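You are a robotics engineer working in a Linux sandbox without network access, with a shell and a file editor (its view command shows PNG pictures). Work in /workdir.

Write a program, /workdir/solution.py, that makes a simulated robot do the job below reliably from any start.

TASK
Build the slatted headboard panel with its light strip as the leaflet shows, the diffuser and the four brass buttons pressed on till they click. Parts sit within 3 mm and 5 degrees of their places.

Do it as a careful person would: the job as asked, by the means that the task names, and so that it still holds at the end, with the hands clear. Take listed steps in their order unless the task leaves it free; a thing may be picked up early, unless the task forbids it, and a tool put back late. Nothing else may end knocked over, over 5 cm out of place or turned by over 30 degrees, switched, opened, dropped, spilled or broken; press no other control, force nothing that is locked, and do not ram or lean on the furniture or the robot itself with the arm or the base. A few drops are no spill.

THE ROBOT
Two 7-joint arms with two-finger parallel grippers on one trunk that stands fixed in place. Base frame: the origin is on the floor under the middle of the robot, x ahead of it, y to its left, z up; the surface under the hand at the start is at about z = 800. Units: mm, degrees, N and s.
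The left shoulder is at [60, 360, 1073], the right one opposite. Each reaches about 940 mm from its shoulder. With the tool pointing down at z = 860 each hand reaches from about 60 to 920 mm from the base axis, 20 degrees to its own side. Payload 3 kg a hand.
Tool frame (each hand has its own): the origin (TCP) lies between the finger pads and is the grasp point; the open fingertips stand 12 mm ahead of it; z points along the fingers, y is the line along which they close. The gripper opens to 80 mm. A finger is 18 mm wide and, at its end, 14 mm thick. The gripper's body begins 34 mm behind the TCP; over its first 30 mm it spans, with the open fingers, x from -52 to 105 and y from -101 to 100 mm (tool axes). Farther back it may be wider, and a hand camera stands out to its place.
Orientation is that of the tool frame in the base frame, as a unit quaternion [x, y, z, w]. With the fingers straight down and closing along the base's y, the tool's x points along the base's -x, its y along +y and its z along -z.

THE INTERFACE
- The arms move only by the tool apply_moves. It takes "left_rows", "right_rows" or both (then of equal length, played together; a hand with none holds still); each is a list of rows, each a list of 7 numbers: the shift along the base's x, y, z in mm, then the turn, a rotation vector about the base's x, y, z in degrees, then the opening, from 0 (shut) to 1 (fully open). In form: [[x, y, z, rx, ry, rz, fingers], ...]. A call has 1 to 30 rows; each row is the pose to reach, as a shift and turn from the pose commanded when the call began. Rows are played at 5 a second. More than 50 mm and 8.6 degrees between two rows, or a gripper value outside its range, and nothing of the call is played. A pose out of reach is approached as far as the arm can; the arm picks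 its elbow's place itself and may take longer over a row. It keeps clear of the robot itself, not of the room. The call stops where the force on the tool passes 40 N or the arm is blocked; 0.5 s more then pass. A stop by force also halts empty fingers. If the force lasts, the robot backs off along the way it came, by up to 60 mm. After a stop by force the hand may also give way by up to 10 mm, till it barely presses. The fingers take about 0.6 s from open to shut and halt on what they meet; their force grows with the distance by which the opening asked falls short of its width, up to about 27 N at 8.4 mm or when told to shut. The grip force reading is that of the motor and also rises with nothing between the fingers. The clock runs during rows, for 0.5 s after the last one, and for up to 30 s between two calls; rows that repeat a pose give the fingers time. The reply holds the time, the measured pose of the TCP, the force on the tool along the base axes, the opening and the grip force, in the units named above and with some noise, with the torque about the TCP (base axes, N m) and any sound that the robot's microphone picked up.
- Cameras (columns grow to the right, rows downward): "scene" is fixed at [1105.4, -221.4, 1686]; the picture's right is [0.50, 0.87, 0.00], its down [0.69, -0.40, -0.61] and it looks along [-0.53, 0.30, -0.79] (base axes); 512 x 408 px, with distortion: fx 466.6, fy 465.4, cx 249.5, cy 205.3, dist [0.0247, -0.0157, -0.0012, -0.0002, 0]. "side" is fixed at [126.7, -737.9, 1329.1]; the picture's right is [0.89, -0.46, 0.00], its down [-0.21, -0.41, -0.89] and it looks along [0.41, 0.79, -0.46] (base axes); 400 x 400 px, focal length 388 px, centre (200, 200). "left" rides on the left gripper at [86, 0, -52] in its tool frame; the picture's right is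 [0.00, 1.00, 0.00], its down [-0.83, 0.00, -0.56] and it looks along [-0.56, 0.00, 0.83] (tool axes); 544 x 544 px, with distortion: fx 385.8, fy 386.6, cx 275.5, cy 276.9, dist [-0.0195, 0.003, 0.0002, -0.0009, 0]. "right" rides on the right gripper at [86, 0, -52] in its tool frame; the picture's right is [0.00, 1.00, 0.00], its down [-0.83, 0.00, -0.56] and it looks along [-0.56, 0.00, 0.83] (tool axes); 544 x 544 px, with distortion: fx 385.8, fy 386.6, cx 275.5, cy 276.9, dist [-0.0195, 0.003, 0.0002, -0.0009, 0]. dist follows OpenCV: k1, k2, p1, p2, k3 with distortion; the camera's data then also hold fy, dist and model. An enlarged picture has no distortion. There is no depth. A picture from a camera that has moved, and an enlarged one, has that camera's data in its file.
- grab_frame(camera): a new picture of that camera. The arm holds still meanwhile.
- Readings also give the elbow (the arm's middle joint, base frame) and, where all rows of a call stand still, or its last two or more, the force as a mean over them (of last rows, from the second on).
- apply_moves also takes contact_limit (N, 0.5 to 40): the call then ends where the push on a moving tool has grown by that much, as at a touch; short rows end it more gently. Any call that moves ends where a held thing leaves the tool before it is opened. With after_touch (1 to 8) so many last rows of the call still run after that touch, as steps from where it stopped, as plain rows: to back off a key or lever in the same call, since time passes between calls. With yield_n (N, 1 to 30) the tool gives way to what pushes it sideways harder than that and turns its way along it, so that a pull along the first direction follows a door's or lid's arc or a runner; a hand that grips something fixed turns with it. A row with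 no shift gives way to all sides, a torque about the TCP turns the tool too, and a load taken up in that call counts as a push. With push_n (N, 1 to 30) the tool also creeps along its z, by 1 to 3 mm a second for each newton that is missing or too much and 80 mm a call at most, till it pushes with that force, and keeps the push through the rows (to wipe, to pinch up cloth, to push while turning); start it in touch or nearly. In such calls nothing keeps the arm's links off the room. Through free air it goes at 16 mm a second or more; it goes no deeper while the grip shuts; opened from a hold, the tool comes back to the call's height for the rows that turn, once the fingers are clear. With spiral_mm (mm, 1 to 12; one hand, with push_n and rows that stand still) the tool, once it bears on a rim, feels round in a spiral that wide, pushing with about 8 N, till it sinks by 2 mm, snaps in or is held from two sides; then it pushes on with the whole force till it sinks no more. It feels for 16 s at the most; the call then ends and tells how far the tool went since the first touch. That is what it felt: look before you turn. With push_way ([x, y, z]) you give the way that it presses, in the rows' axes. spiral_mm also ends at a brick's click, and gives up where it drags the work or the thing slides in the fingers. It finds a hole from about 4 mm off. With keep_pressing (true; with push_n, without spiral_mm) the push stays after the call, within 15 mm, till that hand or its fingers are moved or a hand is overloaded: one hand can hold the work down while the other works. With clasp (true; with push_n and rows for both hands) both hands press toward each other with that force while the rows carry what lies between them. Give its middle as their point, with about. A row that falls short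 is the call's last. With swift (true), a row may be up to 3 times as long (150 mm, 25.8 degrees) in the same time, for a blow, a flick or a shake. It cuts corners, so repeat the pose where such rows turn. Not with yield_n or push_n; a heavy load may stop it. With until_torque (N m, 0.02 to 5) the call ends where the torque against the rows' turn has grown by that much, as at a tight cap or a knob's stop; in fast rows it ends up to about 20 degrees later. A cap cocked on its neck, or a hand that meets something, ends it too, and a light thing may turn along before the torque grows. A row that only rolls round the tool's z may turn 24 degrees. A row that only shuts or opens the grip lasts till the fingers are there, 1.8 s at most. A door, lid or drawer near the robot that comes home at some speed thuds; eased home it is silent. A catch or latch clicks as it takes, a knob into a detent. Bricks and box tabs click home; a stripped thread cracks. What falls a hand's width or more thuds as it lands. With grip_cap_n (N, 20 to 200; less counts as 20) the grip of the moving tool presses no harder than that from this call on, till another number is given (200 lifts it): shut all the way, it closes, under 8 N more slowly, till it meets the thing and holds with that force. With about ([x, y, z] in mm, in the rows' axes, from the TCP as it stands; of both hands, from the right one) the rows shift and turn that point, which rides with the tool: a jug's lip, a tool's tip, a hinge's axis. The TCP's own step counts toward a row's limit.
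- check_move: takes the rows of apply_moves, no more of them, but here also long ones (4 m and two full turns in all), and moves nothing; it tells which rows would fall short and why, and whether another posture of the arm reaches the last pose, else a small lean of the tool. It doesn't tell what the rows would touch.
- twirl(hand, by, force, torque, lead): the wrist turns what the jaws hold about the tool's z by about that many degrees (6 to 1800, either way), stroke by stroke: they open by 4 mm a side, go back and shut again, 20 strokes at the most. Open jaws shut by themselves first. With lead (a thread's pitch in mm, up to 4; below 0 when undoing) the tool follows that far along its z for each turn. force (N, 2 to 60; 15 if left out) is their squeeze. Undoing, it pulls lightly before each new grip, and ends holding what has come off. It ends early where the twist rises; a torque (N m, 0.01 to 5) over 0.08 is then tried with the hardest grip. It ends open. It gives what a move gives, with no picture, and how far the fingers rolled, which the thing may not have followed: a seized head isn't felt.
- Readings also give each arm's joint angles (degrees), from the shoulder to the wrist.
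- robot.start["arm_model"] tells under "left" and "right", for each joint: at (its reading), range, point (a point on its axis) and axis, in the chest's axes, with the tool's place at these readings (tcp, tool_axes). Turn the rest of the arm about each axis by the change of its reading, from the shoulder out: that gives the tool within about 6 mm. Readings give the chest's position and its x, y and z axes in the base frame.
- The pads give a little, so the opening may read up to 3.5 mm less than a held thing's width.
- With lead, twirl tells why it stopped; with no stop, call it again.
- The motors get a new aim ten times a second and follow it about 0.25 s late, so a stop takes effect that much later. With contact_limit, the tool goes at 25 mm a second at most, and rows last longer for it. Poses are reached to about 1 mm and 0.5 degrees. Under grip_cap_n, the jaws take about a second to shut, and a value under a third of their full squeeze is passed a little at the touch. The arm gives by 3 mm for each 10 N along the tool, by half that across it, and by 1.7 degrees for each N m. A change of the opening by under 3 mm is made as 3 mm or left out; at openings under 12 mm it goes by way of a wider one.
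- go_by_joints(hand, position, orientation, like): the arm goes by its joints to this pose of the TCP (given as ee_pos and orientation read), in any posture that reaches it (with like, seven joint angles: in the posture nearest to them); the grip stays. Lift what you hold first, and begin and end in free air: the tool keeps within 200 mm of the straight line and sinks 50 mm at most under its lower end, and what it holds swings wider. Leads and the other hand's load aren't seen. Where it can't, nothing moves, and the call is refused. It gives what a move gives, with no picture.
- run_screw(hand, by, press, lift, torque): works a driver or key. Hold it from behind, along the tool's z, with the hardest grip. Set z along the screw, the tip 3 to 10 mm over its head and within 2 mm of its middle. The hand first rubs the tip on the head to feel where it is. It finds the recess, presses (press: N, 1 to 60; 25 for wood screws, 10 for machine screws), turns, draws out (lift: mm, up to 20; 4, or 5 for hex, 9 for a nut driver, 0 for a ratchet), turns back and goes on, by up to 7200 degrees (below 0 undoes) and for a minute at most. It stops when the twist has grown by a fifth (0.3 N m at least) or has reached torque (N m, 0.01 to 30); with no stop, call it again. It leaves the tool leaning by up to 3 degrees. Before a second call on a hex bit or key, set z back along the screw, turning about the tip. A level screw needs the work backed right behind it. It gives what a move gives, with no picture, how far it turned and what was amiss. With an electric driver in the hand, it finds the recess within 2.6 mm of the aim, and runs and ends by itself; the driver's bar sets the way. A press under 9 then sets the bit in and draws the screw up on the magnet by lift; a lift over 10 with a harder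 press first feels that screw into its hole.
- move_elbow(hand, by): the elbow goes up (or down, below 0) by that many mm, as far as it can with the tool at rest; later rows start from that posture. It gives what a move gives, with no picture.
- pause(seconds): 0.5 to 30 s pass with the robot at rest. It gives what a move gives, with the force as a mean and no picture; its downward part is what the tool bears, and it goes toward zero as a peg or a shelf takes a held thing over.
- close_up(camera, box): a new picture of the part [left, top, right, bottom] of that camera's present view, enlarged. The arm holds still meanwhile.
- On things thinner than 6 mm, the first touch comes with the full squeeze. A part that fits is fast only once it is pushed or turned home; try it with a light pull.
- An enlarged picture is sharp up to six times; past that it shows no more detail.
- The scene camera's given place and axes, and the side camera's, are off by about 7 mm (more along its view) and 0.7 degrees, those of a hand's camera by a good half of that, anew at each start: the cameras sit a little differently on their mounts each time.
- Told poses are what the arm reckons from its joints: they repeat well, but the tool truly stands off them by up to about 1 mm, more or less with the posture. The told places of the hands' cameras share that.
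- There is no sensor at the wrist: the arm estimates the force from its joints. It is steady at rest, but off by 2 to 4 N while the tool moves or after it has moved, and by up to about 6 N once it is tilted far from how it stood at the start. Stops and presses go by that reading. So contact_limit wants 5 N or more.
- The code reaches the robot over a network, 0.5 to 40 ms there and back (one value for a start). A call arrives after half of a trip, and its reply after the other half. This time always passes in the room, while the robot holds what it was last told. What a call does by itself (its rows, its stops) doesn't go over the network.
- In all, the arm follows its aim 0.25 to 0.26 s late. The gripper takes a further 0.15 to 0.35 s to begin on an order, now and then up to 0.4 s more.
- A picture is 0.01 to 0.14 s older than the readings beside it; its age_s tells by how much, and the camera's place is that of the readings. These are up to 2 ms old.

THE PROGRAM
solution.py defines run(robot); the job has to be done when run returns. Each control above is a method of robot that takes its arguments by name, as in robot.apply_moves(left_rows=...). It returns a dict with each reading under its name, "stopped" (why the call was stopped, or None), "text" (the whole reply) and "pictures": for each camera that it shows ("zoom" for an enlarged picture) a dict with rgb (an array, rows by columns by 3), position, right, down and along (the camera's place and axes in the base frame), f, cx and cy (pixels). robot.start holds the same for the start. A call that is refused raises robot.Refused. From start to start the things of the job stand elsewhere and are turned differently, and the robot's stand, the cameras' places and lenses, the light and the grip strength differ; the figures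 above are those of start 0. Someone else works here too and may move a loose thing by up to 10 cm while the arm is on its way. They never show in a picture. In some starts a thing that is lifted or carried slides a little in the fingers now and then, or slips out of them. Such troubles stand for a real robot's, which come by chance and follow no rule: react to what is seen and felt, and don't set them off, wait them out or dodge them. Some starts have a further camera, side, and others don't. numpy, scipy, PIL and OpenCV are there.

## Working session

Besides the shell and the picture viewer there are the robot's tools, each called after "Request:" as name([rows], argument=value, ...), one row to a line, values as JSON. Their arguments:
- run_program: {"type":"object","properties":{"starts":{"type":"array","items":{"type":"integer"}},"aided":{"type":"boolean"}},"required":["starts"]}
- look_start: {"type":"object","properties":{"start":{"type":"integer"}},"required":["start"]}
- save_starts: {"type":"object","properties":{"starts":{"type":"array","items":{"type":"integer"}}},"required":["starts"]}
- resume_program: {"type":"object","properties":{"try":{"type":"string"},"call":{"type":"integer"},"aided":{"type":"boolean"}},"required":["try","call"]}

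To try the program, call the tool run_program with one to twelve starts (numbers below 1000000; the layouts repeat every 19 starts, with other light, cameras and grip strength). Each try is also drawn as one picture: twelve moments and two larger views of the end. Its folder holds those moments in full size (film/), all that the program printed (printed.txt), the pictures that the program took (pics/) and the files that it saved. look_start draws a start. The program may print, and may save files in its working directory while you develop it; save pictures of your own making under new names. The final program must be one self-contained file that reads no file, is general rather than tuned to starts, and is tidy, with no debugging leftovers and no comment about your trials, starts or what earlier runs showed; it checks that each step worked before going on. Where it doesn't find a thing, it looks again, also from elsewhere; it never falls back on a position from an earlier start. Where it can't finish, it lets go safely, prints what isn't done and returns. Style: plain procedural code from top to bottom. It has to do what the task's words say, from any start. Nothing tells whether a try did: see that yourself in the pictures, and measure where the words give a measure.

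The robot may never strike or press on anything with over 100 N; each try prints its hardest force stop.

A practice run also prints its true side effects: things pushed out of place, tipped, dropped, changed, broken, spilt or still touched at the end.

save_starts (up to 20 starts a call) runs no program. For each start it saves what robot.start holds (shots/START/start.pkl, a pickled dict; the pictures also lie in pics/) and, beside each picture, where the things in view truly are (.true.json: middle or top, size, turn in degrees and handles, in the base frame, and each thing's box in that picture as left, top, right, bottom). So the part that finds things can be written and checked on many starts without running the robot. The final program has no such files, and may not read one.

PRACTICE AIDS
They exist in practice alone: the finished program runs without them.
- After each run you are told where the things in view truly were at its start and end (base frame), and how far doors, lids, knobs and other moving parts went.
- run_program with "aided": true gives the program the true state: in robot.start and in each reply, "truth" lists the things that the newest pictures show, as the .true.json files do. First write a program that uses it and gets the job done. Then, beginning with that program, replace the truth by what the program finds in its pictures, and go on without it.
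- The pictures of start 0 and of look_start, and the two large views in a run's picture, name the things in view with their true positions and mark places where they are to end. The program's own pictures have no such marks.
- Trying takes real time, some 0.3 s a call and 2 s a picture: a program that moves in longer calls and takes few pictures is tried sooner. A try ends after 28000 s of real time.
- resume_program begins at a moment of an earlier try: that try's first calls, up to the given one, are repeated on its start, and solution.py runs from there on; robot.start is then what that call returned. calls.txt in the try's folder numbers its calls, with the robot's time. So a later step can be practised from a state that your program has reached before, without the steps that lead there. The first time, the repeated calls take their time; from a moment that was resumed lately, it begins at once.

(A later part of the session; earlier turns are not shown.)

```bash
cd /workdir; cat src/e_find.py src/f_buttons.py
```

```text
# ---------------------------------------------------------------- the bench as a relief map

CELL = 2.0
MAP_CORNER = np.array([-500.0, -900.0])
MAP_CELLS = (550, 900)
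TALL_THINGS = 330.0  # the far side of the bench, from this x on
KEEP_OUT = (((TALL_THINGS, -900), (600, 900)), ((40, -900), (600, -630)))  # where the workshop's tools stand


def make_thing(kind, pose):
    """The misses of a part are the poses at which taking it has failed."""
    return {'kind': kind, 'pose': pose, 'placed': False, 'misses': []}


def skin(boxes, step):
    """Points all over the faces of these boxes."""
    points = []
    for low, high in boxes:
        axes = [np.linspace(a, b, int(np.ceil((b - a) / step)) + 1) for a, b in zip(low, high)]
        points += [lattice(*[axis[[0, -1]] if i == flat else axis for i, axis in enumerate(axes)]) for flat in range(3)]
    return np.vstack(points)


def cells(points):
    index = np.rint((points[..., :2] - MAP_CORNER) / CELL).astype(int)
    return tuple(np.clip(index[..., axis], 0, MAP_CELLS[axis] - 1) for axis in (0, 1))


def relief(things):
    """The height of the highest surface in each cell."""
    heights = np.full(MAP_CELLS, TABLE_LEVEL, np.float32)
    for thing in things:
        for low, high in SHAPES[thing['kind']]['boxes']:
            corners = apply(thing['pose'], lattice(*zip(low, high)))
            for face in ((0, 1, 3, 2), (4, 5, 7, 6), (0, 1, 5, 4), (2, 3, 7, 6), (0, 2, 6, 4), (1, 3, 7, 5)):
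                raise_face(heights, corners[list(face)])
    return heights


def raise_face(heights, corners):
    normal = np.cross(corners[1] - corners[0], corners[3] - corners[0])
    if abs(normal[2]) < 0.2 * length(normal):
        return
    rows, columns = cells(corners)
    window = heights[rows.min():rows.max() + 1, columns.min():columns.max() + 1]
    inside = np.zeros(window.shape, np.uint8)
    cv2.fillConvexPoly(inside, np.stack([columns - columns.min(), rows - rows.min()], 1).astype(np.int32), 1)
    x, y = (np.indices(window.shape).T + [rows.min(), columns.min()]).T * CELL + (MAP_CORNER - corners[0, :2])[:, None, None]
    level = np.minimum(corners[0, 2] - (normal[0] * x + normal[1] * y) / normal[2], corners[:, 2].max())
    np.maximum(window, np.where(inside, level, TABLE_LEVEL), out=window)


def stance(kind, pose):
    """The part's frame rolled in quarter turns till z points up, and the part's size along those axes."""
    quarter = int(np.argmax([(pose @ turn(x=90 * count))[2, 2] for count in range(4)]))
    size = SHAPES[kind]['size']
    return pose @ turn(x=90 * quarter), size[[0, 2, 1]] if quarter % 2 else size


LEANS = lattice(range(-30, 31, 3), range(-24, 25))
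LEAN_TURNS = Rotation.from_euler('xy', LEANS, degrees=True).as_matrix()


def resting_pose(heights, frame, size):
    """How a bar of this size would come to lie, with the place and heading of the frame."""
    flat = shift(*frame[:2, 3]) @ turn(z=heading(frame[:, 0]))
    sole = lattice(np.linspace(-0.49, 0.49, 41), [-0.42, 0, 0.42], [-0.5]) * size
    floor = heights[cells(apply(flat, sole))]
    if np.ptp(floor) < 0.5:
        return shift(z=floor.max() + size[2] / 2) @ flat
    soles = apply(flat, sole @ LEAN_TURNS.transpose(0, 2, 1))
    levels = (heights[cells(soles)] - soles[..., 2]).max(1)
    best = np.argmin(levels + 0.02 * abs(LEANS).sum(1))
    return shift(z=levels[best]) @ flat @ turn(y=LEANS[best, 1]) @ turn(x=LEANS[best, 0])


# ---------------------------------------------------------------- finding the parts
# A shade is (brightness, redness, yellowness) in logarithms, relative to the work board.

SHADES = {
    'table': ((-0.1, 0.20, 0.15), (0.55, 0.04, 0.04)),
    'board': ((-0.2, 0.0, 0.0), (0.70, 0.04, 0.04)),
    'panel': ((-0.95, 0.11, 0.05), (0.20, 0.06, 0.06)),
    'batten': ((-0.68, 0.12, 0.06), (0.30, 0.05, 0.05)),
    'channel': ((-0.1, 0.12, 0.05), (0.45, 0.055, 0.055)),
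    'strip': ((0.48, 0.09, 0.12), (0.32, 0.12, 0.30)),
    'diffuser': ((0.55, 0.04, 0.02), (0.30, 0.07, 0.07)),
    'oak slat': ((-0.1, 0.34, 0.46), (0.45, 0.08, 0.10)),
    'walnut slat': ((-0.55, 0.29, 0.15), (0.35, 0.09, 0.08)),
    'rail': ((-0.1, 0.34, 0.46), (0.45, 0.08, 0.10)),
}
BAR_FAMILIES = (('rail', 'batten'), ('oak slat', 'walnut slat', 'channel', 'diffuser'), ('strip',))
WIDE_WINDOW = np.kron(np.ones((9, 9)), np.diag([1, 0, 0, 0]))[:-3, :-3]
DOUBTFUL, SURE = 0.45, 0.7  # grades of clarity


def colours_at(views, points, others=()):
    """The colours of the points, once for each view that shows them."""
    return [sample(view['image'], project(view, points)[None])[0][in_sight(view, points, others)] for view in views]


def board_colour(views):
    return np.median(np.vstack(colours_at(views, lattice([-122, -128, -134], range(-100, 101, 10), [BOARD_LEVEL]))), 0)


def shade_of(view, colours):
    red, green, blue = np.moveaxis(np.log((np.maximum(colours, 0) + 3) / (STATE['tint'][view['hand']] + 3)), -1, 0)
    return np.stack([(red + green + blue) / 3, red - green, green - blue], -1)


def likeness(shades, name):
    mean, spread = SHADES[name]
    return (1 / (1 + (((shades - mean) / spread) ** 2).sum(-1) ** 2 / 16)).astype(np.float32)


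def off_board(points):
    return (abs(points[..., :2] - [-40, 0]) - [170, 450]).max(-1)


def on_bench(points, margin=0):
    return (points[..., 0] > -235) & (points[..., 0] < TALL_THINGS - margin) & (abs(points[..., 1]) < 620)


def over_panel(point):
    return (abs(point[:2]) < [125, 170]).all()


def foreground(view, middle, half, others):
    """How unlike the bare floor each point around the middle looks, the points, and which are in sight.

    Known things are left out. In a look at the panel, the bars seated on it count as floor.
    """
    is_floor = [over_panel(middle) and other['placed'] and other['kind'] in SHADES for other in others]
    masks = [other for other, floor in zip(others, is_floor) if not floor]
    image, points, seen = top_view(view, (*middle[:2], 0), half, CELL, masks)
    shades = shade_of(view, cv2.blur(image, (2, 2)))
    on_board = off_board(ground_point(view, points, BOARD_LEVEL))
    on_panel = (abs(points[..., :2]) - [105, 150]).max(-1)
    sheen = np.clip(percentile_filter(shades[..., 0], 30, footprint=WIDE_WINDOW) - SHADES['panel'][0][0], -0.4, 0.5)
    bare = [likeness(shades, 'table') * (on_board > -5), likeness(shades, 'board') * (on_board < 5) * (on_panel > -5),
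            likeness(shades - sheen[..., None] * [1, 0, 0], 'panel') * (on_panel < 5)]
    for bar in compress(others, is_floor):
        bounds = np.array([[-0.5], [0.5]]) * SHAPES[bar['kind']]['size']
        covered = behind(points.reshape(-1, 3), view['eye'][:3, 3], bar['pose'], bounds[None], 2)
        bare.append(likeness(shades, bar['kind']) * covered.reshape(seen.shape))
    return ((1 - np.max(bare, 0)) * seen * on_bench(points)).astype(np.float32), points, seen


def spot_bars(view, odd, points, size, heights):
    """Rough poses of the patches of this size in a foreground map."""
    centre, long, wide = (len(odd) - 1) / 2, int(size[0] / CELL), int(size[1] / CELL)
    best, best_yaw = np.zeros(odd.shape), np.zeros(odd.shape)
    for yaw in np.arange(0, 180, 480 / size[0]):
        spin = cv2.getRotationMatrix2D((centre, centre), -yaw, 1)
        turned = cv2.warpAffine(odd, spin, odd.shape)
        inner, flank, cap = (cv2.blur(turned, kernel) for kernel in ((wide, long), (3, long), (wide, 6)))
        flanks = np.roll(flank, wide // 2 + 7, 1) + np.roll(flank, -wide // 2 - 7, 1)
        caps = np.roll(cap, long // 2 + 7, 0) + np.roll(cap, -long // 2 - 7, 0)
        score = cv2.warpAffine(inner - 0.3 * flanks - 0.2 * caps, spin, odd.shape, flags=cv2.WARP_INVERSE_MAP | 1)
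        best_yaw[score > best] = yaw
        best = np.maximum(best, score)
    poses, tips = [], [(-size[0] / 2, 0, 0), (size[0] / 2, 0, 0)]
    while best.max() > 0.35 and len(poses) < 12:
        peak = np.unravel_index(best.argmax(), best.shape)
        flat = shift(*points[peak]) @ turn(z=best_yaw[peak])
        local = abs(apply(inverse(flat), points))
        best[(local[..., 0] < 0.6 * size[0]) & (local[..., 1] < 0.5 * size[1] + 8)] = 0
        ends = apply(flat, tips)
        for _ in range(3):
            pose = resting_pose(heights, shift(*ends.mean(0)) @ turn(z=heading(ends[1] - ends[0])), size)
            ends = ground_point(view, ends, apply(pose, tips)[:, 2:])
        poses.append(pose)
    return poses


def colour_match(views, kind, pose, others=()):
    """How well (0 to 1) the upper face has this kind's colour."""
    frame, size = stance(kind, pose)
    across = 0.36 if kind == 'strip' else 0.15
    points = apply(frame, lattice(np.linspace(-0.46, 0.46, 25), [-across, across], [0.5]) * size)
    match = np.hstack([likeness(shade_of(view, colours), kind) for view, colours in zip(views, colours_at(views, points, others))])
    return match.mean() if len(match) > 5 else 0.0


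def fit_resting(views, kind, pose, heights, others=()):
    """Fits a bar that lies on the side that it lies on in this pose: across, lengthwise, then all over."""
    for give in ((0, 3.5, 0, 0, 0, 2), (12, 0, 0, 0, 0, 0), (1, 1.2, 0.5, 0.5, 0.2, 0.6)):
        frame, size = stance(kind, pose)
        pose = resting_pose(heights, frame, size) @ inverse(frame) @ pose
        if kind == 'rail' and pose[2, 1] < -0.7:  # on its lip, a rail leans
            pose = shift(z=-4.9) @ pose @ turn(x=16.4)
        frame = stance(kind, pose)[0]
        if tilt_of(frame) > 0.5 and give[1]:
            give = np.add(give, (0, 0, 1, 3, 0.7, 0))
        spread = abs(np.kron(np.eye(2), (inverse(pose) @ frame)[:3, :3])) @ give
        pose = search_pose(views, kind, pose, spread, others)
    return polish_pose(views, kind, pose, spread, others)


def fit_bar(views, kind, rough, heights, others=()):
    """Tries the bar on each of its sides, and free of the floor where that fits poorly."""
    frame = stance(kind, rough)[0]
    best, best_merit = rough, 0.0
    for roll in (0, 90, -90, 180, 0):
        for yaw in (0, 180) if kind == 'rail' else (0,):
            pose = fit_resting(views, kind, frame @ turn(z=yaw) @ turn(x=roll), heights, others)
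            merit = clarity(views, kind, pose, others) - 0.03 * (roll != 0) - 0.03 * (roll == 180)
            if merit > best_merit:
                best, best_merit = pose, merit
        if not 0.25 < best_merit < 0.82:
            return best
        frame = stance(kind, best)[0]
    if best_merit < 0.62:
        pose = fit_pose(views, kind, best, (4, 4, 4, 8, 3, 2), others)
        if clarity(views, kind, pose, others) > best_merit + 0.18:
            return pose
    return best


def overlap(a, b):
    """The share of a's axis that runs through b."""
    axis = apply(inverse(b['pose']) @ a['pose'], lattice(np.linspace(-0.45, 0.45, 15), [0], [0]) * SHAPES[a['kind']]['size'])
    return (abs(axis) < SHAPES[b['kind']]['size'] / 2 + [0, 4, 2]).all(1).mean()


def rated_bar(views, kind, pose, others):
    pose = likelier_way_up(views, kind, pose, others)
    colour = colour_match(views, kind, pose, others)
    return {**make_thing(kind, pose), 'colour': colour, 'clarity': clarity(views, kind, pose, others) * min(colour + 0.3, 1)}


def find_bars(views, kinds, middle, half, known, hints=()):
    """The bars of these kinds that the views show around the middle or near the hints, apart from the known things."""
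    heights, others, guesses = relief([*STATE['fixed'], *known]), [*STATE['screens'], *known], []
    for hint in hints:
        pose = fit_pose(views, hint['kind'], hint['pose'], (5, 2, 2, 2, 1, 1), others)
        guesses.append(rated_bar(views, hint['kind'], pose, others))
    for view in views:
        odd, points, _ = foreground(view, middle, half, others)
        for family in BAR_FAMILIES:
            wanted = [kind for kind in family if kind in kinds]
            for pose in spot_bars(view, odd, points, SHAPES[wanted[-1]]['size'], heights) if wanted else ():
                for kind in wanted:
                    explained = any(other['clarity'] > 0.8 and overlap(make_thing(kind, pose), other) > 0.6 for other in guesses)
                    if not explained and colour_match([view], kind, pose) > 0.4:
                        guesses.append(rated_bar(views, kind, fit_bar(views, kind, pose, heights, others), others))
    STATE['dbg'] = guesses  #DBG
    found = []
    for guess in sorted(guesses, key=lambda guess: -guess['clarity'] - 0.2 * guess['colour']):
        is_new = all(overlap(guess, other) <= 0.3 for other in [*found, *known])
        if is_new and guess['clarity'] > DOUBTFUL and guess['colour'] > 0.5:
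            found.append(guess)
    return found


def brass(shades):
    return (np.clip((shades[..., 2] - 0.45) / 0.2, 0, 1) * (shades[..., 1] > 0.1)).astype(np.float32)


def brass_view(view):
    """The view with its colours weighed so that brass stands out and its glints don't."""
    image = (shade_of(view, view['image']) * [20, 30, 100]).astype(np.float32)
    return {**view, 'image': image, 'faint': 3 + 2 * np.median(length(np.diff(image, axis=1)))}


def spot_buttons(view, middle, half, others):
    """Points on the lines of sight to round, brass-coloured patches."""
    image, points, seen = top_view(view, (*middle[:2], BOARD_LEVEL), half, 1.0, others)
    match = brass(shade_of(view, image)) * seen * on_bench(points, 60)
    radius = length(lattice(*[range(-18, 19)] * 2)).reshape(37, 37)
    disc, ring = radius < 8.5, (radius > 14) & (radius < 18)
    score = cv2.filter2D(match, -1, (disc / disc.sum() - ring / ring.sum()).astype(np.float32))
    spots = []
    while score.max() > 0.4 and len(spots) < 8:
        spots.append(points[np.unravel_index(score.argmax(), score.shape)])
        score[length(points - spots[-1]) < 15] = 0
    return spots


def fit_button(views, place, others=()):
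    """Tries the button standing, lying, leaning and upside down. Returns the best pose."""
    leans = [(0, 0), (180, 0)] + [(lean, yaw) for lean in (45, 90, 135) for yaw in range(0, 360, 45)]
    best, best_merit = shift(*place), -np.inf
    for lean, yaw in leans:
        pose = shift(*place) @ turn(z=yaw) @ turn(y=lean)
        pose = search_pose(views, 'button', pose, (2, 2, 2, 0, 0, 0), others)
        give = 1 if lean % 180 == 0 else 15
        pose = polish_pose(views, 'button', pose, (2, 2, 2, give, give, 0), others, (3, 2, 1.2, 0.8))
        merit = evidence(views, 'button', pose, others) + 2 * (lean == 0)
        if merit > best_merit:
            best, best_merit = pose, merit
    return best


def find_buttons(views, middle, half, known):
    """The buttons that the views show around the middle, apart from the known things."""
    heights, others = relief([*STATE['fixed'], *known]), [*STATE['screens'], *known]
    masks = [other for other in others if other['kind'] != 'button' and not (other['placed'] and over_panel(middle))]
    tinted, found = [brass_view(view) for view in views], []

    def is_new(place):
        return all(length(place - other['pose'][:3, 3]) > 11 for other in [*found, *known] if other['kind'] == 'button')

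    for view in views:
        for spot in spot_buttons(view, middle, half, masks):
            sight = ground_point(view, spot, np.arange(70.0, TABLE_LEVEL, -1)[:, None])
            rests = abs(sight[:, 2] - 8 - heights[cells(sight)]) < 0.6
            place = sight[np.argmax(rests if rests.any() else sight[:, 2] - 8 < heights[cells(sight)])]
            if not all(is_new(point) for point in place + [[0, 0, 0], [0, 0, -6]]):
                continue
            button = make_thing('button', fit_button(tinted, place, others))
            button['clarity'] = clarity(tinted, 'button', button['pose'], others)
            core = button['pose'][:3, 3] + lattice(*[(-4, 0, 4)] * 3)
            shades = np.vstack([shade_of(view, colours) for view, colours in zip(views, colours_at(views, core, others))])
            if button['clarity'] > 0.5 and share(brass(shades)) > 0.6 and is_new(button['pose'][:3, 3]):
                found.append(button)
    return found


def edge_views(kind, views):
    return [brass_view(view) for view in views] if kind == 'button' else views
```

```bash
cd /workdir; cat src/g_arm.py src/h_survey.py
```

```text
# ---------------------------------------------------------------- moving the arms

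DOWN = turn(y=180)
CAMERA_PLACE = np.array([86.0, 0.0, -52.0])
CAMERA_ANGLE = 34.2
FINGER_POINTS = skin(finger_boxes(0)[:4], 3)
BODY_POINTS = np.vstack([
    skin([box(-21, 21, -101, 101, -46, -34), box(-52, -28, -18, 18, -60, -46), box(70, 106, -16, 16, -66, -42)], 7),
    skin([box(-32, 32, -103, 103, -110, -56), box(0, 110, -16, 16, -95, -66)], 14),
    *[circle(0, 0, z, 56, 20)[:, :3] for z in range(-280, -119, 20)]])
WRIST_POINTS = np.vstack([circle(0, 0, z, np.sqrt(62 ** 2 - z ** 2))[:, :3] for z in (-60, -45, -25, 0, 30)])
# A route is (level, shift along x at its start, in its middle, at its end).
ROUTES = sorted(((level, *shifts) for level in (0, 70, 100, 140, 200, 260, 330)
                 for shifts in ((0, 0, 0), (0, -90, 0), (0, 70, 0), (-80, 0, 0), (0, 0, -80), (-80, 0, -80), (0, -180, 0))),
                key=lambda route: 1.5 * max(route[0], 50) + sum(map(abs, route[1:])))


def reading(hand, name):
    return STATE['reply'][f'{hand}_{name}']


def tool_pose(hand):
    pose = shift(*reading(hand, 'ee_pos'))
    pose[:3, :3] = Rotation.from_quat(reading(hand, 'orientation')).as_matrix()
    return STATE['frame'][hand] @ pose


def in_base(hand, pose):
    return inverse(STATE['frame'][hand]) @ pose


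def from_shoulder(hand, point):
    return point - apply(STATE['frame'][hand], [60, 360 * SIDE[hand], 1073])


def lean_and_yaw(hand, tool):
    """The tool's lean from straight down, its yaw as the wrist has to take it, and the wrist's middle yaw."""
    axis = np.cross([0, 0, -1], tool[:3, 2])
    lean = axis / max(length(axis), 1e-9) * np.degrees(np.arctan2(length(axis), -tool[2, 2]))
    middle = heading(from_shoulder(hand, tool[:3, 3] - 207 * tool[:3, 2])) - 45 * SIDE[hand]
    yaw = heading((turn(*-lean) @ tool @ DOWN)[:, 0])
    return lean, middle + (yaw - middle + 180) % 360 - 180, middle


def wrist_and_forearm(hand, tool):
    """Roughly where the wrist lies from the shoulder, and how the forearm points, with the elbow up."""
    approach = tool[:3, 2]
    forearm = flange = from_shoulder(hand, tool[:3, 3] - 207 * approach)
    for _ in range(3):
        outward = forearm - (forearm @ approach) * approach
        wrist = flange - 88 * outward / length(outward)
        span = length(wrist)
        up = np.array([0, 0, 1]) - wrist[2] * wrist / span ** 2
        bend = np.arccos(np.clip((span ** 2 + 393 ** 2 - 327 ** 2) / (2 * span * 393), -1, 1)) + np.radians(12)
        forearm = np.cos(bend) * wrist / span - np.sin(bend) * up / length(up)
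    return wrist, forearm


def reach(hand, tool):
    """Roughly by how many mm the pose lies inside what the arm reaches."""
    wrist, forearm = wrist_and_forearm(hand, tool)
    _, yaw, middle = lean_and_yaw(hand, tool)
    return min(length(wrist) - 213, 715 - length(wrist), 3 * (160 - abs(yaw - middle)),
               3 * np.degrees(np.arccos(forearm @ tool[:3, 2])))


def between(hand, start, waypoints, step=45.0):
    """The poses of the rows that lead through these waypoints."""
    poses = []
    for goal in waypoints:
        (lean_a, yaw_a, _), (lean_b, yaw_b, _) = lean_and_yaw(hand, start), lean_and_yaw(hand, goal)
        swing = abs(yaw_b - yaw_a) + length(lean_b - lean_a)
        count = int(np.ceil(max(apart(start, goal)[0] / step, swing / 8, 0.01)))
        for done in np.arange(1, count + 1) / count:
            poses.append(shift(*(start + done * (goal - start))[:3, 3]) @ turn(*(lean_a + done * (lean_b - lean_a)))
                         @ turn(z=yaw_a + done * (yaw_b - yaw_a)) @ DOWN)
        start = goal
    return poses


def play(hand, poses, **options):
    """Sends one call of rows, and counts the clicks heard."""
    start = in_base(hand, STATE['aim'][hand])
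    rows = [[*(pose - start)[:3, 3], *turn_vector(pose @ inverse(start)), STATE['opening'][hand] / 80]
            for pose in (in_base(hand, pose) for pose in poses)]
    STATE['reply'] = STATE['robot'].apply_moves(**{f'{hand}_rows': np.array(rows).tolist()}, **options)
    STATE['aim'][hand] = poses[-1]
    STATE['clicks'] += any(line.startswith('heard') and ('snap' in line or 'click' in line)
                           for line in STATE['reply']['text'].splitlines())
    dbg_reply(hand, options)  #DBG


def move(hand, waypoints, step=45.0, **options):
    """Moves along straight lines. Returns whether the hand got to the end; if not, it rests where it got to."""
    poses = between(hand, STATE['aim'][hand], waypoints, step)
    poses.append(poses[-1])
    for first in range(0, len(poses), 30):
        play(hand, poses[first:first + 30], **options)
        aim = STATE['aim'][hand]
        if not STATE['reply']['stopped'] and not options and max(apart(tool_pose(hand), aim)) > 1.2:
            play(hand, [aim] * 3)
        distance, angle = apart(tool_pose(hand), aim)
        if STATE['reply']['stopped'] or distance > 4 or angle > 3:
            if not options or not STATE['reply']['stopped']: dbg('SHORT', hand, aim[:3, 3].round(), distance, angle, dbg_text(), reading(hand, 'joint angles'), reach(hand, aim))  #DBG
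            if not STATE['reply']['stopped']:
                play(hand, (between(hand, aim, [tool_pose(hand)]) + [tool_pose(hand)] * 2)[:30])
            STATE['aim'][hand] = tool_pose(hand)
            return False
        if not options:
            miss = inverse(aim) @ tool_pose(hand)
            STATE['aim'][hand] = aim @ twist((1 if distance > 1.5 else 0.4) * np.r_[miss[:3, 3], turn_vector(miss)])
    return True


def set_fingers(hand, opening):
    STATE['opening'][hand] = opening
    play(hand, [STATE['aim'][hand]] * 2)


def obstacles(without=()):
    """Relief maps of everything on the bench: one for the fingers, and a wider one for the rest of the hand."""
    parts = [part for part in STATE['parts'] if not any(part is other for other in without)]
    heights = np.maximum(relief(STATE['fixed'] + STATE['screens'][:1] + parts), STATE['clutter'])
    return cv2.dilate(heights, np.ones((3, 3))), cv2.dilate(heights, np.ones((7, 7)))


def overhang_gap(points):
    """How far the points stay from the noses of the drill and the glue gun, less a margin."""
    gaps = [np.inf]
    for nose in STATE['screens'][1:]:
        x, y, z = apply(inverse(nose['pose']), points).T
        for _, _, radius, foot, top in SHAPES[nose['kind']]['posts']:
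            gaps.append(np.max([np.hypot(x, y) - radius, foot - z, z - top], 0).min())
    return min(gaps) - 12


def clearance(maps, hand, tool, gap, load=()):
    """How far the fingers, the hand, the wrist and the points of the load stay from what is on the bench."""
    finger = FINGER_POINTS + [0, gap / 2, 0]
    fingers = apply(tool, np.vstack([finger, finger * [1, -1, 1]]))
    wrist = wrist_and_forearm(hand, tool)[0] - from_shoulder(hand, np.zeros(3))
    rest = np.vstack([apply(tool, np.vstack([BODY_POINTS, *load])), wrist + WRIST_POINTS])
    above = min((points[:, 2] - heights[cells(points)]).min() for points, heights in zip((fingers, rest), maps))
    return min(above, overhang_gap(np.vstack([fingers[::5], rest])))


def raised(pose, level):
    return shift(z=max(level - pose[2, 3], 0)) @ pose


def route(hand, goal, part):
    """The waypoints of a low and short way to the goal that is clear and in reach, or None."""
    start, maps, gap = STATE['aim'][hand], obstacles([part]), max(STATE['opening'][hand], reading(hand, 'finger_gap'))
    load = [apply(part['hold'], skin(SHAPES[part['kind']]['boxes'], 8))] if part else []
    wanted = min(18, *(clearance(maps, hand, pose, gap, load) - 1 for pose in (start, goal)))
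    best, best_fault = None, 10 * max(wanted, 3)
    for level, back_out, detour, come_in in ROUTES:
        if 0 < level < min(start[2, 3], goal[2, 3]):
            continue
        leave, arrive = shift(x=back_out) @ start, shift(x=come_in) @ goal
        a, b = raised(leave, level), raised(arrive, level)
        straight = between(hand, a, [b], 20)
        ways = [leave, a] + [shift(x=detour) @ straight[len(straight) // 2]] * (detour != 0) + [b, arrive, goal]
        ways = [way for way, last in zip(ways, [start] + ways) if max(apart(way, last)) > 1e-3] or [goal]
        poses = between(hand, start, ways, 20)
        fault = shortfall = max(0, *(3 - reach(hand, pose) for pose in poses))
        for pose in poses:
            if fault < best_fault:
                fault = max(fault, shortfall + 10 * (wanted - clearance(maps, hand, pose, gap, load)))
        if fault == 0:
            return ways
        if fault < best_fault:
            best, best_fault = ways, fault
    dbg('POOR ROUTE', hand, best_fault, start[:3, 3].round(), goal[:3, 3].round())  #DBG
    return best


def unwind(hand, part):
    """Brings the shoulder's joints back to their middle where the arm has wound itself round them."""
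    if abs(reading(hand, 'joint angles')[2]) < 50:
        return
    x, y, z = STATE['aim'][hand][:3, 3]
    level = shift(min(x, 20), y, max(z, 130)) @ turn(z=lean_and_yaw(hand, STATE['aim'][hand])[1]) @ DOWN
    ways = route(hand, level, part) or route(hand, raised(STATE['aim'][hand], 130), part)
    if ways and move(hand, ways):
        pose, joints = in_base(hand, STATE['aim'][hand]), reading(hand, 'joint angles')
        like = [-SIDE[hand] * float(heading(from_shoulder(hand, level[:3, 3]))), 10, 0, joints[3], 0, joints[5], joints[6]]
        orientation = Rotation.from_matrix(pose[:3, :3]).as_quat()
        with suppress(STATE['robot'].Refused):
            STATE['reply'] = STATE['robot'].go_by_joints(hand=hand, position=pose[:3, 3].tolist(),
                                                         orientation=orientation.tolist(), like=like)
        dbg('UNWIND', hand, joints, reading(hand, 'joint angles'))  #DBG
        STATE['aim'][hand] = tool_pose(hand)


def travel(hand, goal, part=None):
    """Takes the hand, and the part in it, to the goal. Returns whether it got there."""
    for _ in range(2):
        unwind(hand, part)
        ways = route(hand, goal, part)
        if ways and move(hand, ways):
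            return True
        if not ways or STATE['reply']['stopped']:
            break
    return False


def park(hand):
    """Takes the hand out of the way, to its own side."""
    goal = STATE['frame'][hand] @ shift(330, 640 * SIDE[hand], 1180) @ turn(z=20 * SIDE[hand]) @ DOWN
    if apart(STATE['aim'][hand], goal)[0] > 20 and not travel(hand, goal):
        move(hand, [raised(STATE['aim'][hand], goal[2, 3]), goal])


def take_turn(hand):
    """Only one hand works over the bench at a time."""
    park(other_hand(hand))
    STATE['hand'] = hand


def other_hand(hand):
    return HANDS[hand == HANDS[0]]


# ---------------------------------------------------------------- looking

def snap(hand):
    STATE['reply'] = {**STATE['reply'], **STATE['robot'].grab_frame(camera=hand)}
    return make_view(hand, STATE['reply']['pictures'][hand], tool_pose(hand), reading(hand, 'finger_gap'))


def view_pose(point, distance, yaw, tilt):
    """The tool's pose for a look at the point, which then lies a little above the picture's middle."""
    attitude = turn(z=yaw) @ turn(y=CAMERA_ANGLE - tilt - 6) @ DOWN
    sight = apply(turn(z=yaw) @ turn(y=-tilt), [0, 0, -1])
    return shift(*(point - distance * sight - apply(attitude, CAMERA_PLACE))) @ attitude


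def find_viewpoint(hand, point, distance, yaw, tilt, maps):
    """The pose nearest to the wanted look that is clear, in reach and not screened."""
    changes = lattice((0, 40, 90), (0, -20, 20, -40, 40, -70, 70), (0, -10, 10, -20, 20, -32))
    for farther, swing, nod in changes[np.argsort(abs(changes) @ [0.3, 0.7, 1], kind='stable')]:
        tool = view_pose(point, distance + farther, yaw + swing, tilt + nod)
        screened = any(behind(np.array([point]), apply(tool, CAMERA_PLACE), screen['pose'], SHAPES[screen['kind']]['boxes'], 4)[0]
                       for screen in STATE['screens'] if point[2] < 100)
        if not screened and reach(hand, tool) > 25 and clearance(maps, hand, tool, 80) > 25:
            return tool
    return None


def look(hand, point, looks):
    """Pictures of the point; each look is (distance, swing from the arm's own direction, tilt)."""
    take_turn(hand)
    STATE['opening'][hand] = 80
    views, maps, point = [], obstacles(), np.array(point, float)
    goals = [find_viewpoint(hand, point, distance, heading(from_shoulder(hand, point)) + swing, tilt, maps)
             for distance, swing, tilt in looks]
    goals = [goal for goal in goals if goal is not None]
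    while goals:
        yaw = lean_and_yaw(hand, STATE['aim'][hand])[1]
        if travel(hand, goals.pop(int(np.argmin([abs(lean_and_yaw(hand, goal)[1] - yaw) for goal in goals])))):
            views.append(snap(hand))
    return views


def looking_hand(point):
    """The hand that is at work, unless the point lies much better for the other one."""
    spans = {hand: length(from_shoulder(hand, point)[:2]) for hand in HANDS}
    hand = STATE['hand']
    return hand if spans[hand] < max(800, spans[other_hand(hand)]) else other_hand(hand)


# ---------------------------------------------------------------- getting to know the bench

WANTED = {'batten': 2, 'channel': 1, 'strip': 1, 'diffuser': 1, 'oak slat': 4, 'walnut slat': 2, 'rail': 2, 'button': 4}
ZONES = ((20, 350), (10, -340), (-90, 0))
FAR_ZONES = ((-110, 470), (170, 430), (-110, -480), (140, -450), (90, 120), (90, -120), (-130, 200), (-130, -200))


def change_frame(hand, panel):
    """From now on this hand's poses are given in the frame of the panel."""
    STATE['frame'][hand] = inverse(panel) @ STATE['frame'][hand]
    STATE['aim'][hand] = inverse(panel) @ STATE['aim'][hand]


def find_panel():
    """Looks for the panel from high above. Returns the view that shows it, or None."""
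    for hand, y in (('left', 80), ('right', -80), ('left', 300), ('right', -300)):
        take_turn(hand)
        middle = np.array([530, y, 800 - TABLE_LEVEL])
        move(hand, [view_pose(middle, 500, 0, 8)])
        view = snap(hand)
        panel = spot_panel(view, middle)
        if panel is not None:
            panel = fit_pose([view], 'panel', panel, (4, 4, 0, 0, 0, 2))
            if clarity([view], 'panel', panel) > 0.4:
                for each in HANDS:
                    change_frame(each, panel)
                return {**view, **{key: inverse(panel) @ view[key] for key in ('told', 'eye', 'tool')}}
    return None


def measure_screen(views, screen, spread, leads=((0, 0),)):
    """Fits something tall, starting at each of these shifts from where it is thought to be."""
    kind = screen['kind']
    poses = [search_pose(views, kind, shift(*lead) @ screen['pose'], spread) for lead in leads]
    poses = [fit_pose(views, kind, pose, np.divide(spread, 3)) for pose in poses]
    screen['pose'] = max(poses, key=lambda pose: share(support(views, kind, pose)[0]))
    dbg(screen['kind'], screen['pose'][:3, 3], heading(screen['pose'][:, 0]), share(support(views, kind, screen['pose'])[0]))  #DBG


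def calibrate_hand(hand):
    for distance in (330, 370):
        views = look(hand, (0, 0, 0), [(distance, -65, 25), (distance, 0, 38), (distance, 65, 25)])
        across = np.cross([0, 0, 1], from_shoulder(hand, np.zeros(3)))
        for way in (-90, 90):
            views += look(hand, way * across / length(across), [(distance + 60, 0, 5)])
        panel = calibrate(hand, views, np.eye(4))
        if panel is not None:
            dbg('calibrated', hand, len(views), STATE['dbg'][0][:12], np.median(abs(STATE['dbg'][1])))  #DBG
            STATE['tint'][hand] = board_colour([{**view, **{key: inverse(panel) @ view[key] for key in ('eye', 'tool')}} for view in views])
            change_frame(hand, panel)
            return True
    return False


def stereo_heights(views, points):
    """How high the marks and edges over these points lie that two views show alike; elsewhere, the table's level."""
    baseline = (views[0]['eye'] - views[-1]['eye'])[:3, 3] * [1, 1, 0]
    step, levels, matches = baseline / (length(baseline) + 1e-9), np.arange(TABLE_LEVEL, 80, 2), []
    for level in levels:
        spots = points * [1, 1, 0] + [0, 0, level]
        a, b = (np.log((sample(view['image'], project(view, spots - step)) + 8)
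                       / (sample(view['image'], project(view, spots + step)) + 8)) for view in (views[0], views[-1]))
        matches.append(2 * cv2.blur((a * b).sum(2), (5, 5)) / (cv2.blur((a * a + b * b).sum(2), (5, 5)) + 0.008))
    heights = levels[np.argmax(matches, 0)]
    rivals = np.where(abs(levels[:, None, None] - heights) > 9, matches, 0).max(0)
    return cv2.erode(np.where(np.max(matches, 0) > np.maximum(rivals + 0.2, 0.65), heights, TABLE_LEVEL), np.ones((2, 2)))


def note_clutter(views, middle, half):
    """Whatever else stands on the table counts as an obstacle: what stands out clearly, and what is faint but big."""
    unlike = np.inf
    for view, rise in product(views, (2, 14)):
        image, points, seen = top_view(view, (*middle, TABLE_LEVEL + rise), half, CELL, STATE['screens'] + STATE['parts'])
        shades, beside = shade_of(view, cv2.blur(image, (3, 3))), on_bench(points) & (off_board(points) > 4)
        change = length((shades - np.median(shades[seen & beside], 0)) / (0.7, 0.055, 0.09))
        unlike = np.minimum(unlike, np.where(seen, change, np.inf) * np.where(beside, 1, np.nan))
    heights, free = stereo_heights(views, points), np.isfinite(unlike)
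    for limit, least, lowest in ((2.2, 5, TABLE_LEVEL), (0.9, 9, TABLE_LEVEL + 24)):
        odd = cv2.morphologyEx((free & (unlike > limit)).astype(np.uint8), cv2.MORPH_OPEN, np.ones((least, least)))
        free &= odd == 0
        for contour in cv2.findContours(odd, cv2.RETR_EXTERNAL, cv2.CHAIN_APPROX_SIMPLE)[0]:
            patch = cv2.fillConvexPoly(np.zeros_like(odd), cv2.convexHull(contour), 1)
            width = 2 * CELL * cv2.distanceTransform(patch, cv2.DIST_L2, 3).max()
            likely = np.sort(heights[(patch > 0) & (heights > lowest) & (heights < TABLE_LEVEL + 1.8 * width)])
            np.maximum.at(STATE['clutter'], cells(points[patch > 0]), max([*likely[-5:-4], TABLE_LEVEL]))


def note_part(part):
    """Adds a part to those known, and takes it out of the clutter. Of each kind only the likeliest are kept."""
    row, column = cells(part['pose'][:3, 3])
    if abs(STATE['clutter'][row, column] - part['pose'][2, 3] - 10) < 12:
        cv2.floodFill(STATE['clutter'], None, (int(column), int(row)), TABLE_LEVEL)
    size = SHAPES[part['kind']]['size'] / 2 + 3
    around = apply(part['pose'], lattice(*[np.arange(-half, half, 1.3) for half in size[:2]], [0]))
    STATE['clutter'][cells(around[on_bench(around)])] = TABLE_LEVEL
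    STATE['parts'].append(part)
    same = sorted(parts_of(part['kind']), key=lambda other: -other['clarity'] - other['placed'])
    for extra in same[WANTED[part['kind']]:]:
        forget(extra)


def forget(part):
    STATE['parts'] = [other for other in STATE['parts'] if other is not part]


def parts_of(kind):
    return [part for part in STATE['parts'] if part['kind'] == kind]


def loose_parts():
    return [part for part in STATE['parts'] if not part['placed']]


def neighbours(part):
    return STATE['fixed'][:1] + STATE['screens'] + [other for other in STATE['parts'] if other is not part]


def refit(views, part, up=(0, 0, 1)):
    """Fits a part from where it was last seen. Returns the pose, and how clearly each edge sample shows."""
    kind, rise = part['kind'], abs(up @ part['pose'][:3, :3])
    views, others = edge_views(kind, views), neighbours(part)
    pose = fit_pose(views, kind, part['pose'], np.r_[1.5 - 1.1 * rise, (0.4 + 0.3 * rise) * (kind != 'button')], others)
    return pose, support(views, kind, pose, others)[0]


def take_stock(views, middle, half):
    """Checks the known parts against the views and looks for the missing and doubtful ones. Returns those found."""
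    for part in loose_parts():
        values = refit(views, part)[1]
        if len(values) > 25 and values.mean() < 0.35:
            part['clarity'] = min(part['clarity'], values.mean())
    sure = [part for part in STATE['parts'] if part['placed'] or part['clarity'] > SURE]
    kinds = [kind for kind in WANTED if sum(part['kind'] == kind for part in sure) < WANTED[kind]]
    hints = [part for part in loose_parts() if part['clarity'] <= SURE and part['kind'] != 'button' and over_panel(part['pose'][:3, 3])]
    found = find_bars(views, kinds, middle, half, sure, hints)
    if 'button' in kinds:
        found += find_buttons(views, middle, half, sure + found)
    for part in found:
        rivals = [other for other in loose_parts() if overlap(part, other) > 0.3]
        if all(other['clarity'] < part['clarity'] for other in rivals):
            for other in rivals:
                part['misses'] = other['misses']
                forget(other)
            note_part(part)
    dbg_save('stock', views=[view['call'] for view in views], middle=middle, half=half, sure=sure, kinds=kinds, hints=hints, found=found)  #DBG
    return [part for part in found if any(part is other for other in STATE['parts'])]


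def scan(middle, distance=450):
    """Looks over a zone of the bench and notes the parts there. Returns the views."""
    middle = np.array([*middle, BOARD_LEVEL], float)
    hand = min(HANDS, key=lambda hand: length(from_shoulder(hand, middle)) - 150 * (hand == STATE['hand']))
    views = look(hand, middle, [(distance, -35, 16), (distance, 35, 16)])
    take_stock(views, middle, 0.62 * distance)
    dbg_parts('scan')  #DBG
    return views


def survey():
    """Finds the panel, calibrates both hands on it and takes stock of the parts. Returns whether that worked."""
    for hand in HANDS:
        move(hand, [raised(STATE['aim'][hand], 1200)])
    view = find_panel()
    if view is None:
        return False
    STATE['fixed'] = [make_thing('panel', np.eye(4)), make_thing('jig', np.eye(4))]
    for zone in KEEP_OUT:
        rows, columns = cells(np.array(zone))
        STATE['clutter'][rows[0]:rows[1] + 1, columns[0]:columns[1] + 1] = 400
    STATE['screens'] = leaflet, *noses = [make_thing('leaflet', shift(158, 0, TABLE_LEVEL)),
                                          make_thing('drill', shift(180, 380, 180) @ turn(y=90)),
                                          make_thing('glue gun', shift(110, -550, 100) @ turn(z=-60) @ turn(y=90))]
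    measure_screen([view], leaflet, (7, 10, 0, 0, 0, 2.5), lattice(range(-15, 46, 15), range(-100, 101, 20)))
    for hand, zone, nose in zip(HANDS, ZONES, noses):
        if not calibrate_hand(hand):
            return False
        measure_screen(look(hand, apply(nose['pose'], [0, 0, 60]), [(300, -35, 30), (300, 35, 30)]), nose, (4, 15, 20, 2, 0, 0))
        views = scan(zone)
        if views:
            note_clutter(views, np.add(zone, (80, 0)), 260)
    measure_screen(scan(ZONES[2]), leaflet, (5, 7, 0, 0, 0, 1.5), lattice((-12, 0, 12), (-15, 0, 15)))
    return True


def inspect(part):
    """Takes a close look at a loose part. Returns the part as freshly measured, or None where it is gone."""
    kind, size = part['kind'], SHAPES[part['kind']]['size'][0]
    distance = max(1.15 * size + 60, 170)
    for _ in range(2):
        place = part['pose'][:3, 3]
        views = look(looking_hand(place), place, [(distance, -35, 26), (distance, 35, 26)])
        for other in loose_parts():
            if other['kind'] == kind and length(other['pose'][:3, 3] - place) < 30:
                other['clarity'] = min(other['clarity'], DOUBTFUL)
        found = [other for other in take_stock(views, place, size / 2 + 100) if other['kind'] == kind]
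        forget(part)
        if not found:
            dbg('GONE', kind, place)  #DBG
            return None
        part = min(found, key=lambda other: length(other['pose'][:3, 3] - place) - 150 * other['clarity'])
        dbg_part('inspect', part)  #DBG
        if len(views) == 2 and length(part['pose'][:3, 3] - place) < 40:
            break
    return part


def look_for(kind, place):
    """Looks for a part that has gone missing about this place, and on the panel, where it would be in the way."""
    for middle, distance in ((place[:2], 300), ((0, 0), 360), (place[:2], 450)):
        if sum(part['placed'] or part['clarity'] > 0.55 for part in parts_of(kind)) < WANTED[kind]:
            scan(middle, distance)


def locate(kind, seat):
    """A loose part of this kind, freshly measured. Searches the whole bench where none is known."""
    for zone in [None] + [(zone, 450) for zone in ZONES] + [(zone, 320) for zone in FAR_ZONES]:
        if zone:
            scan(*zone)
        for _ in range(WANTED[kind] + 1):
            loose = [part for part in loose_parts() if part['kind'] == kind]
            if not loose:
                break
            known = min(loose, key=lambda part: awkwardness(part, seat))
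            part = inspect(known)
            if part:
                return part
            look_for(kind, known['pose'][:3, 3])
    return None


def awkwardness(part, seat):
    """Parts that lie on the panel come first, and doubtful ones last."""
    place = part['pose'][:3, 3]
    return length(place - seat[:3, 3]) - 2000 * over_panel(place) + 1000 * (part['clarity'] < 0.6) + 100 * len(part['misses'])
```

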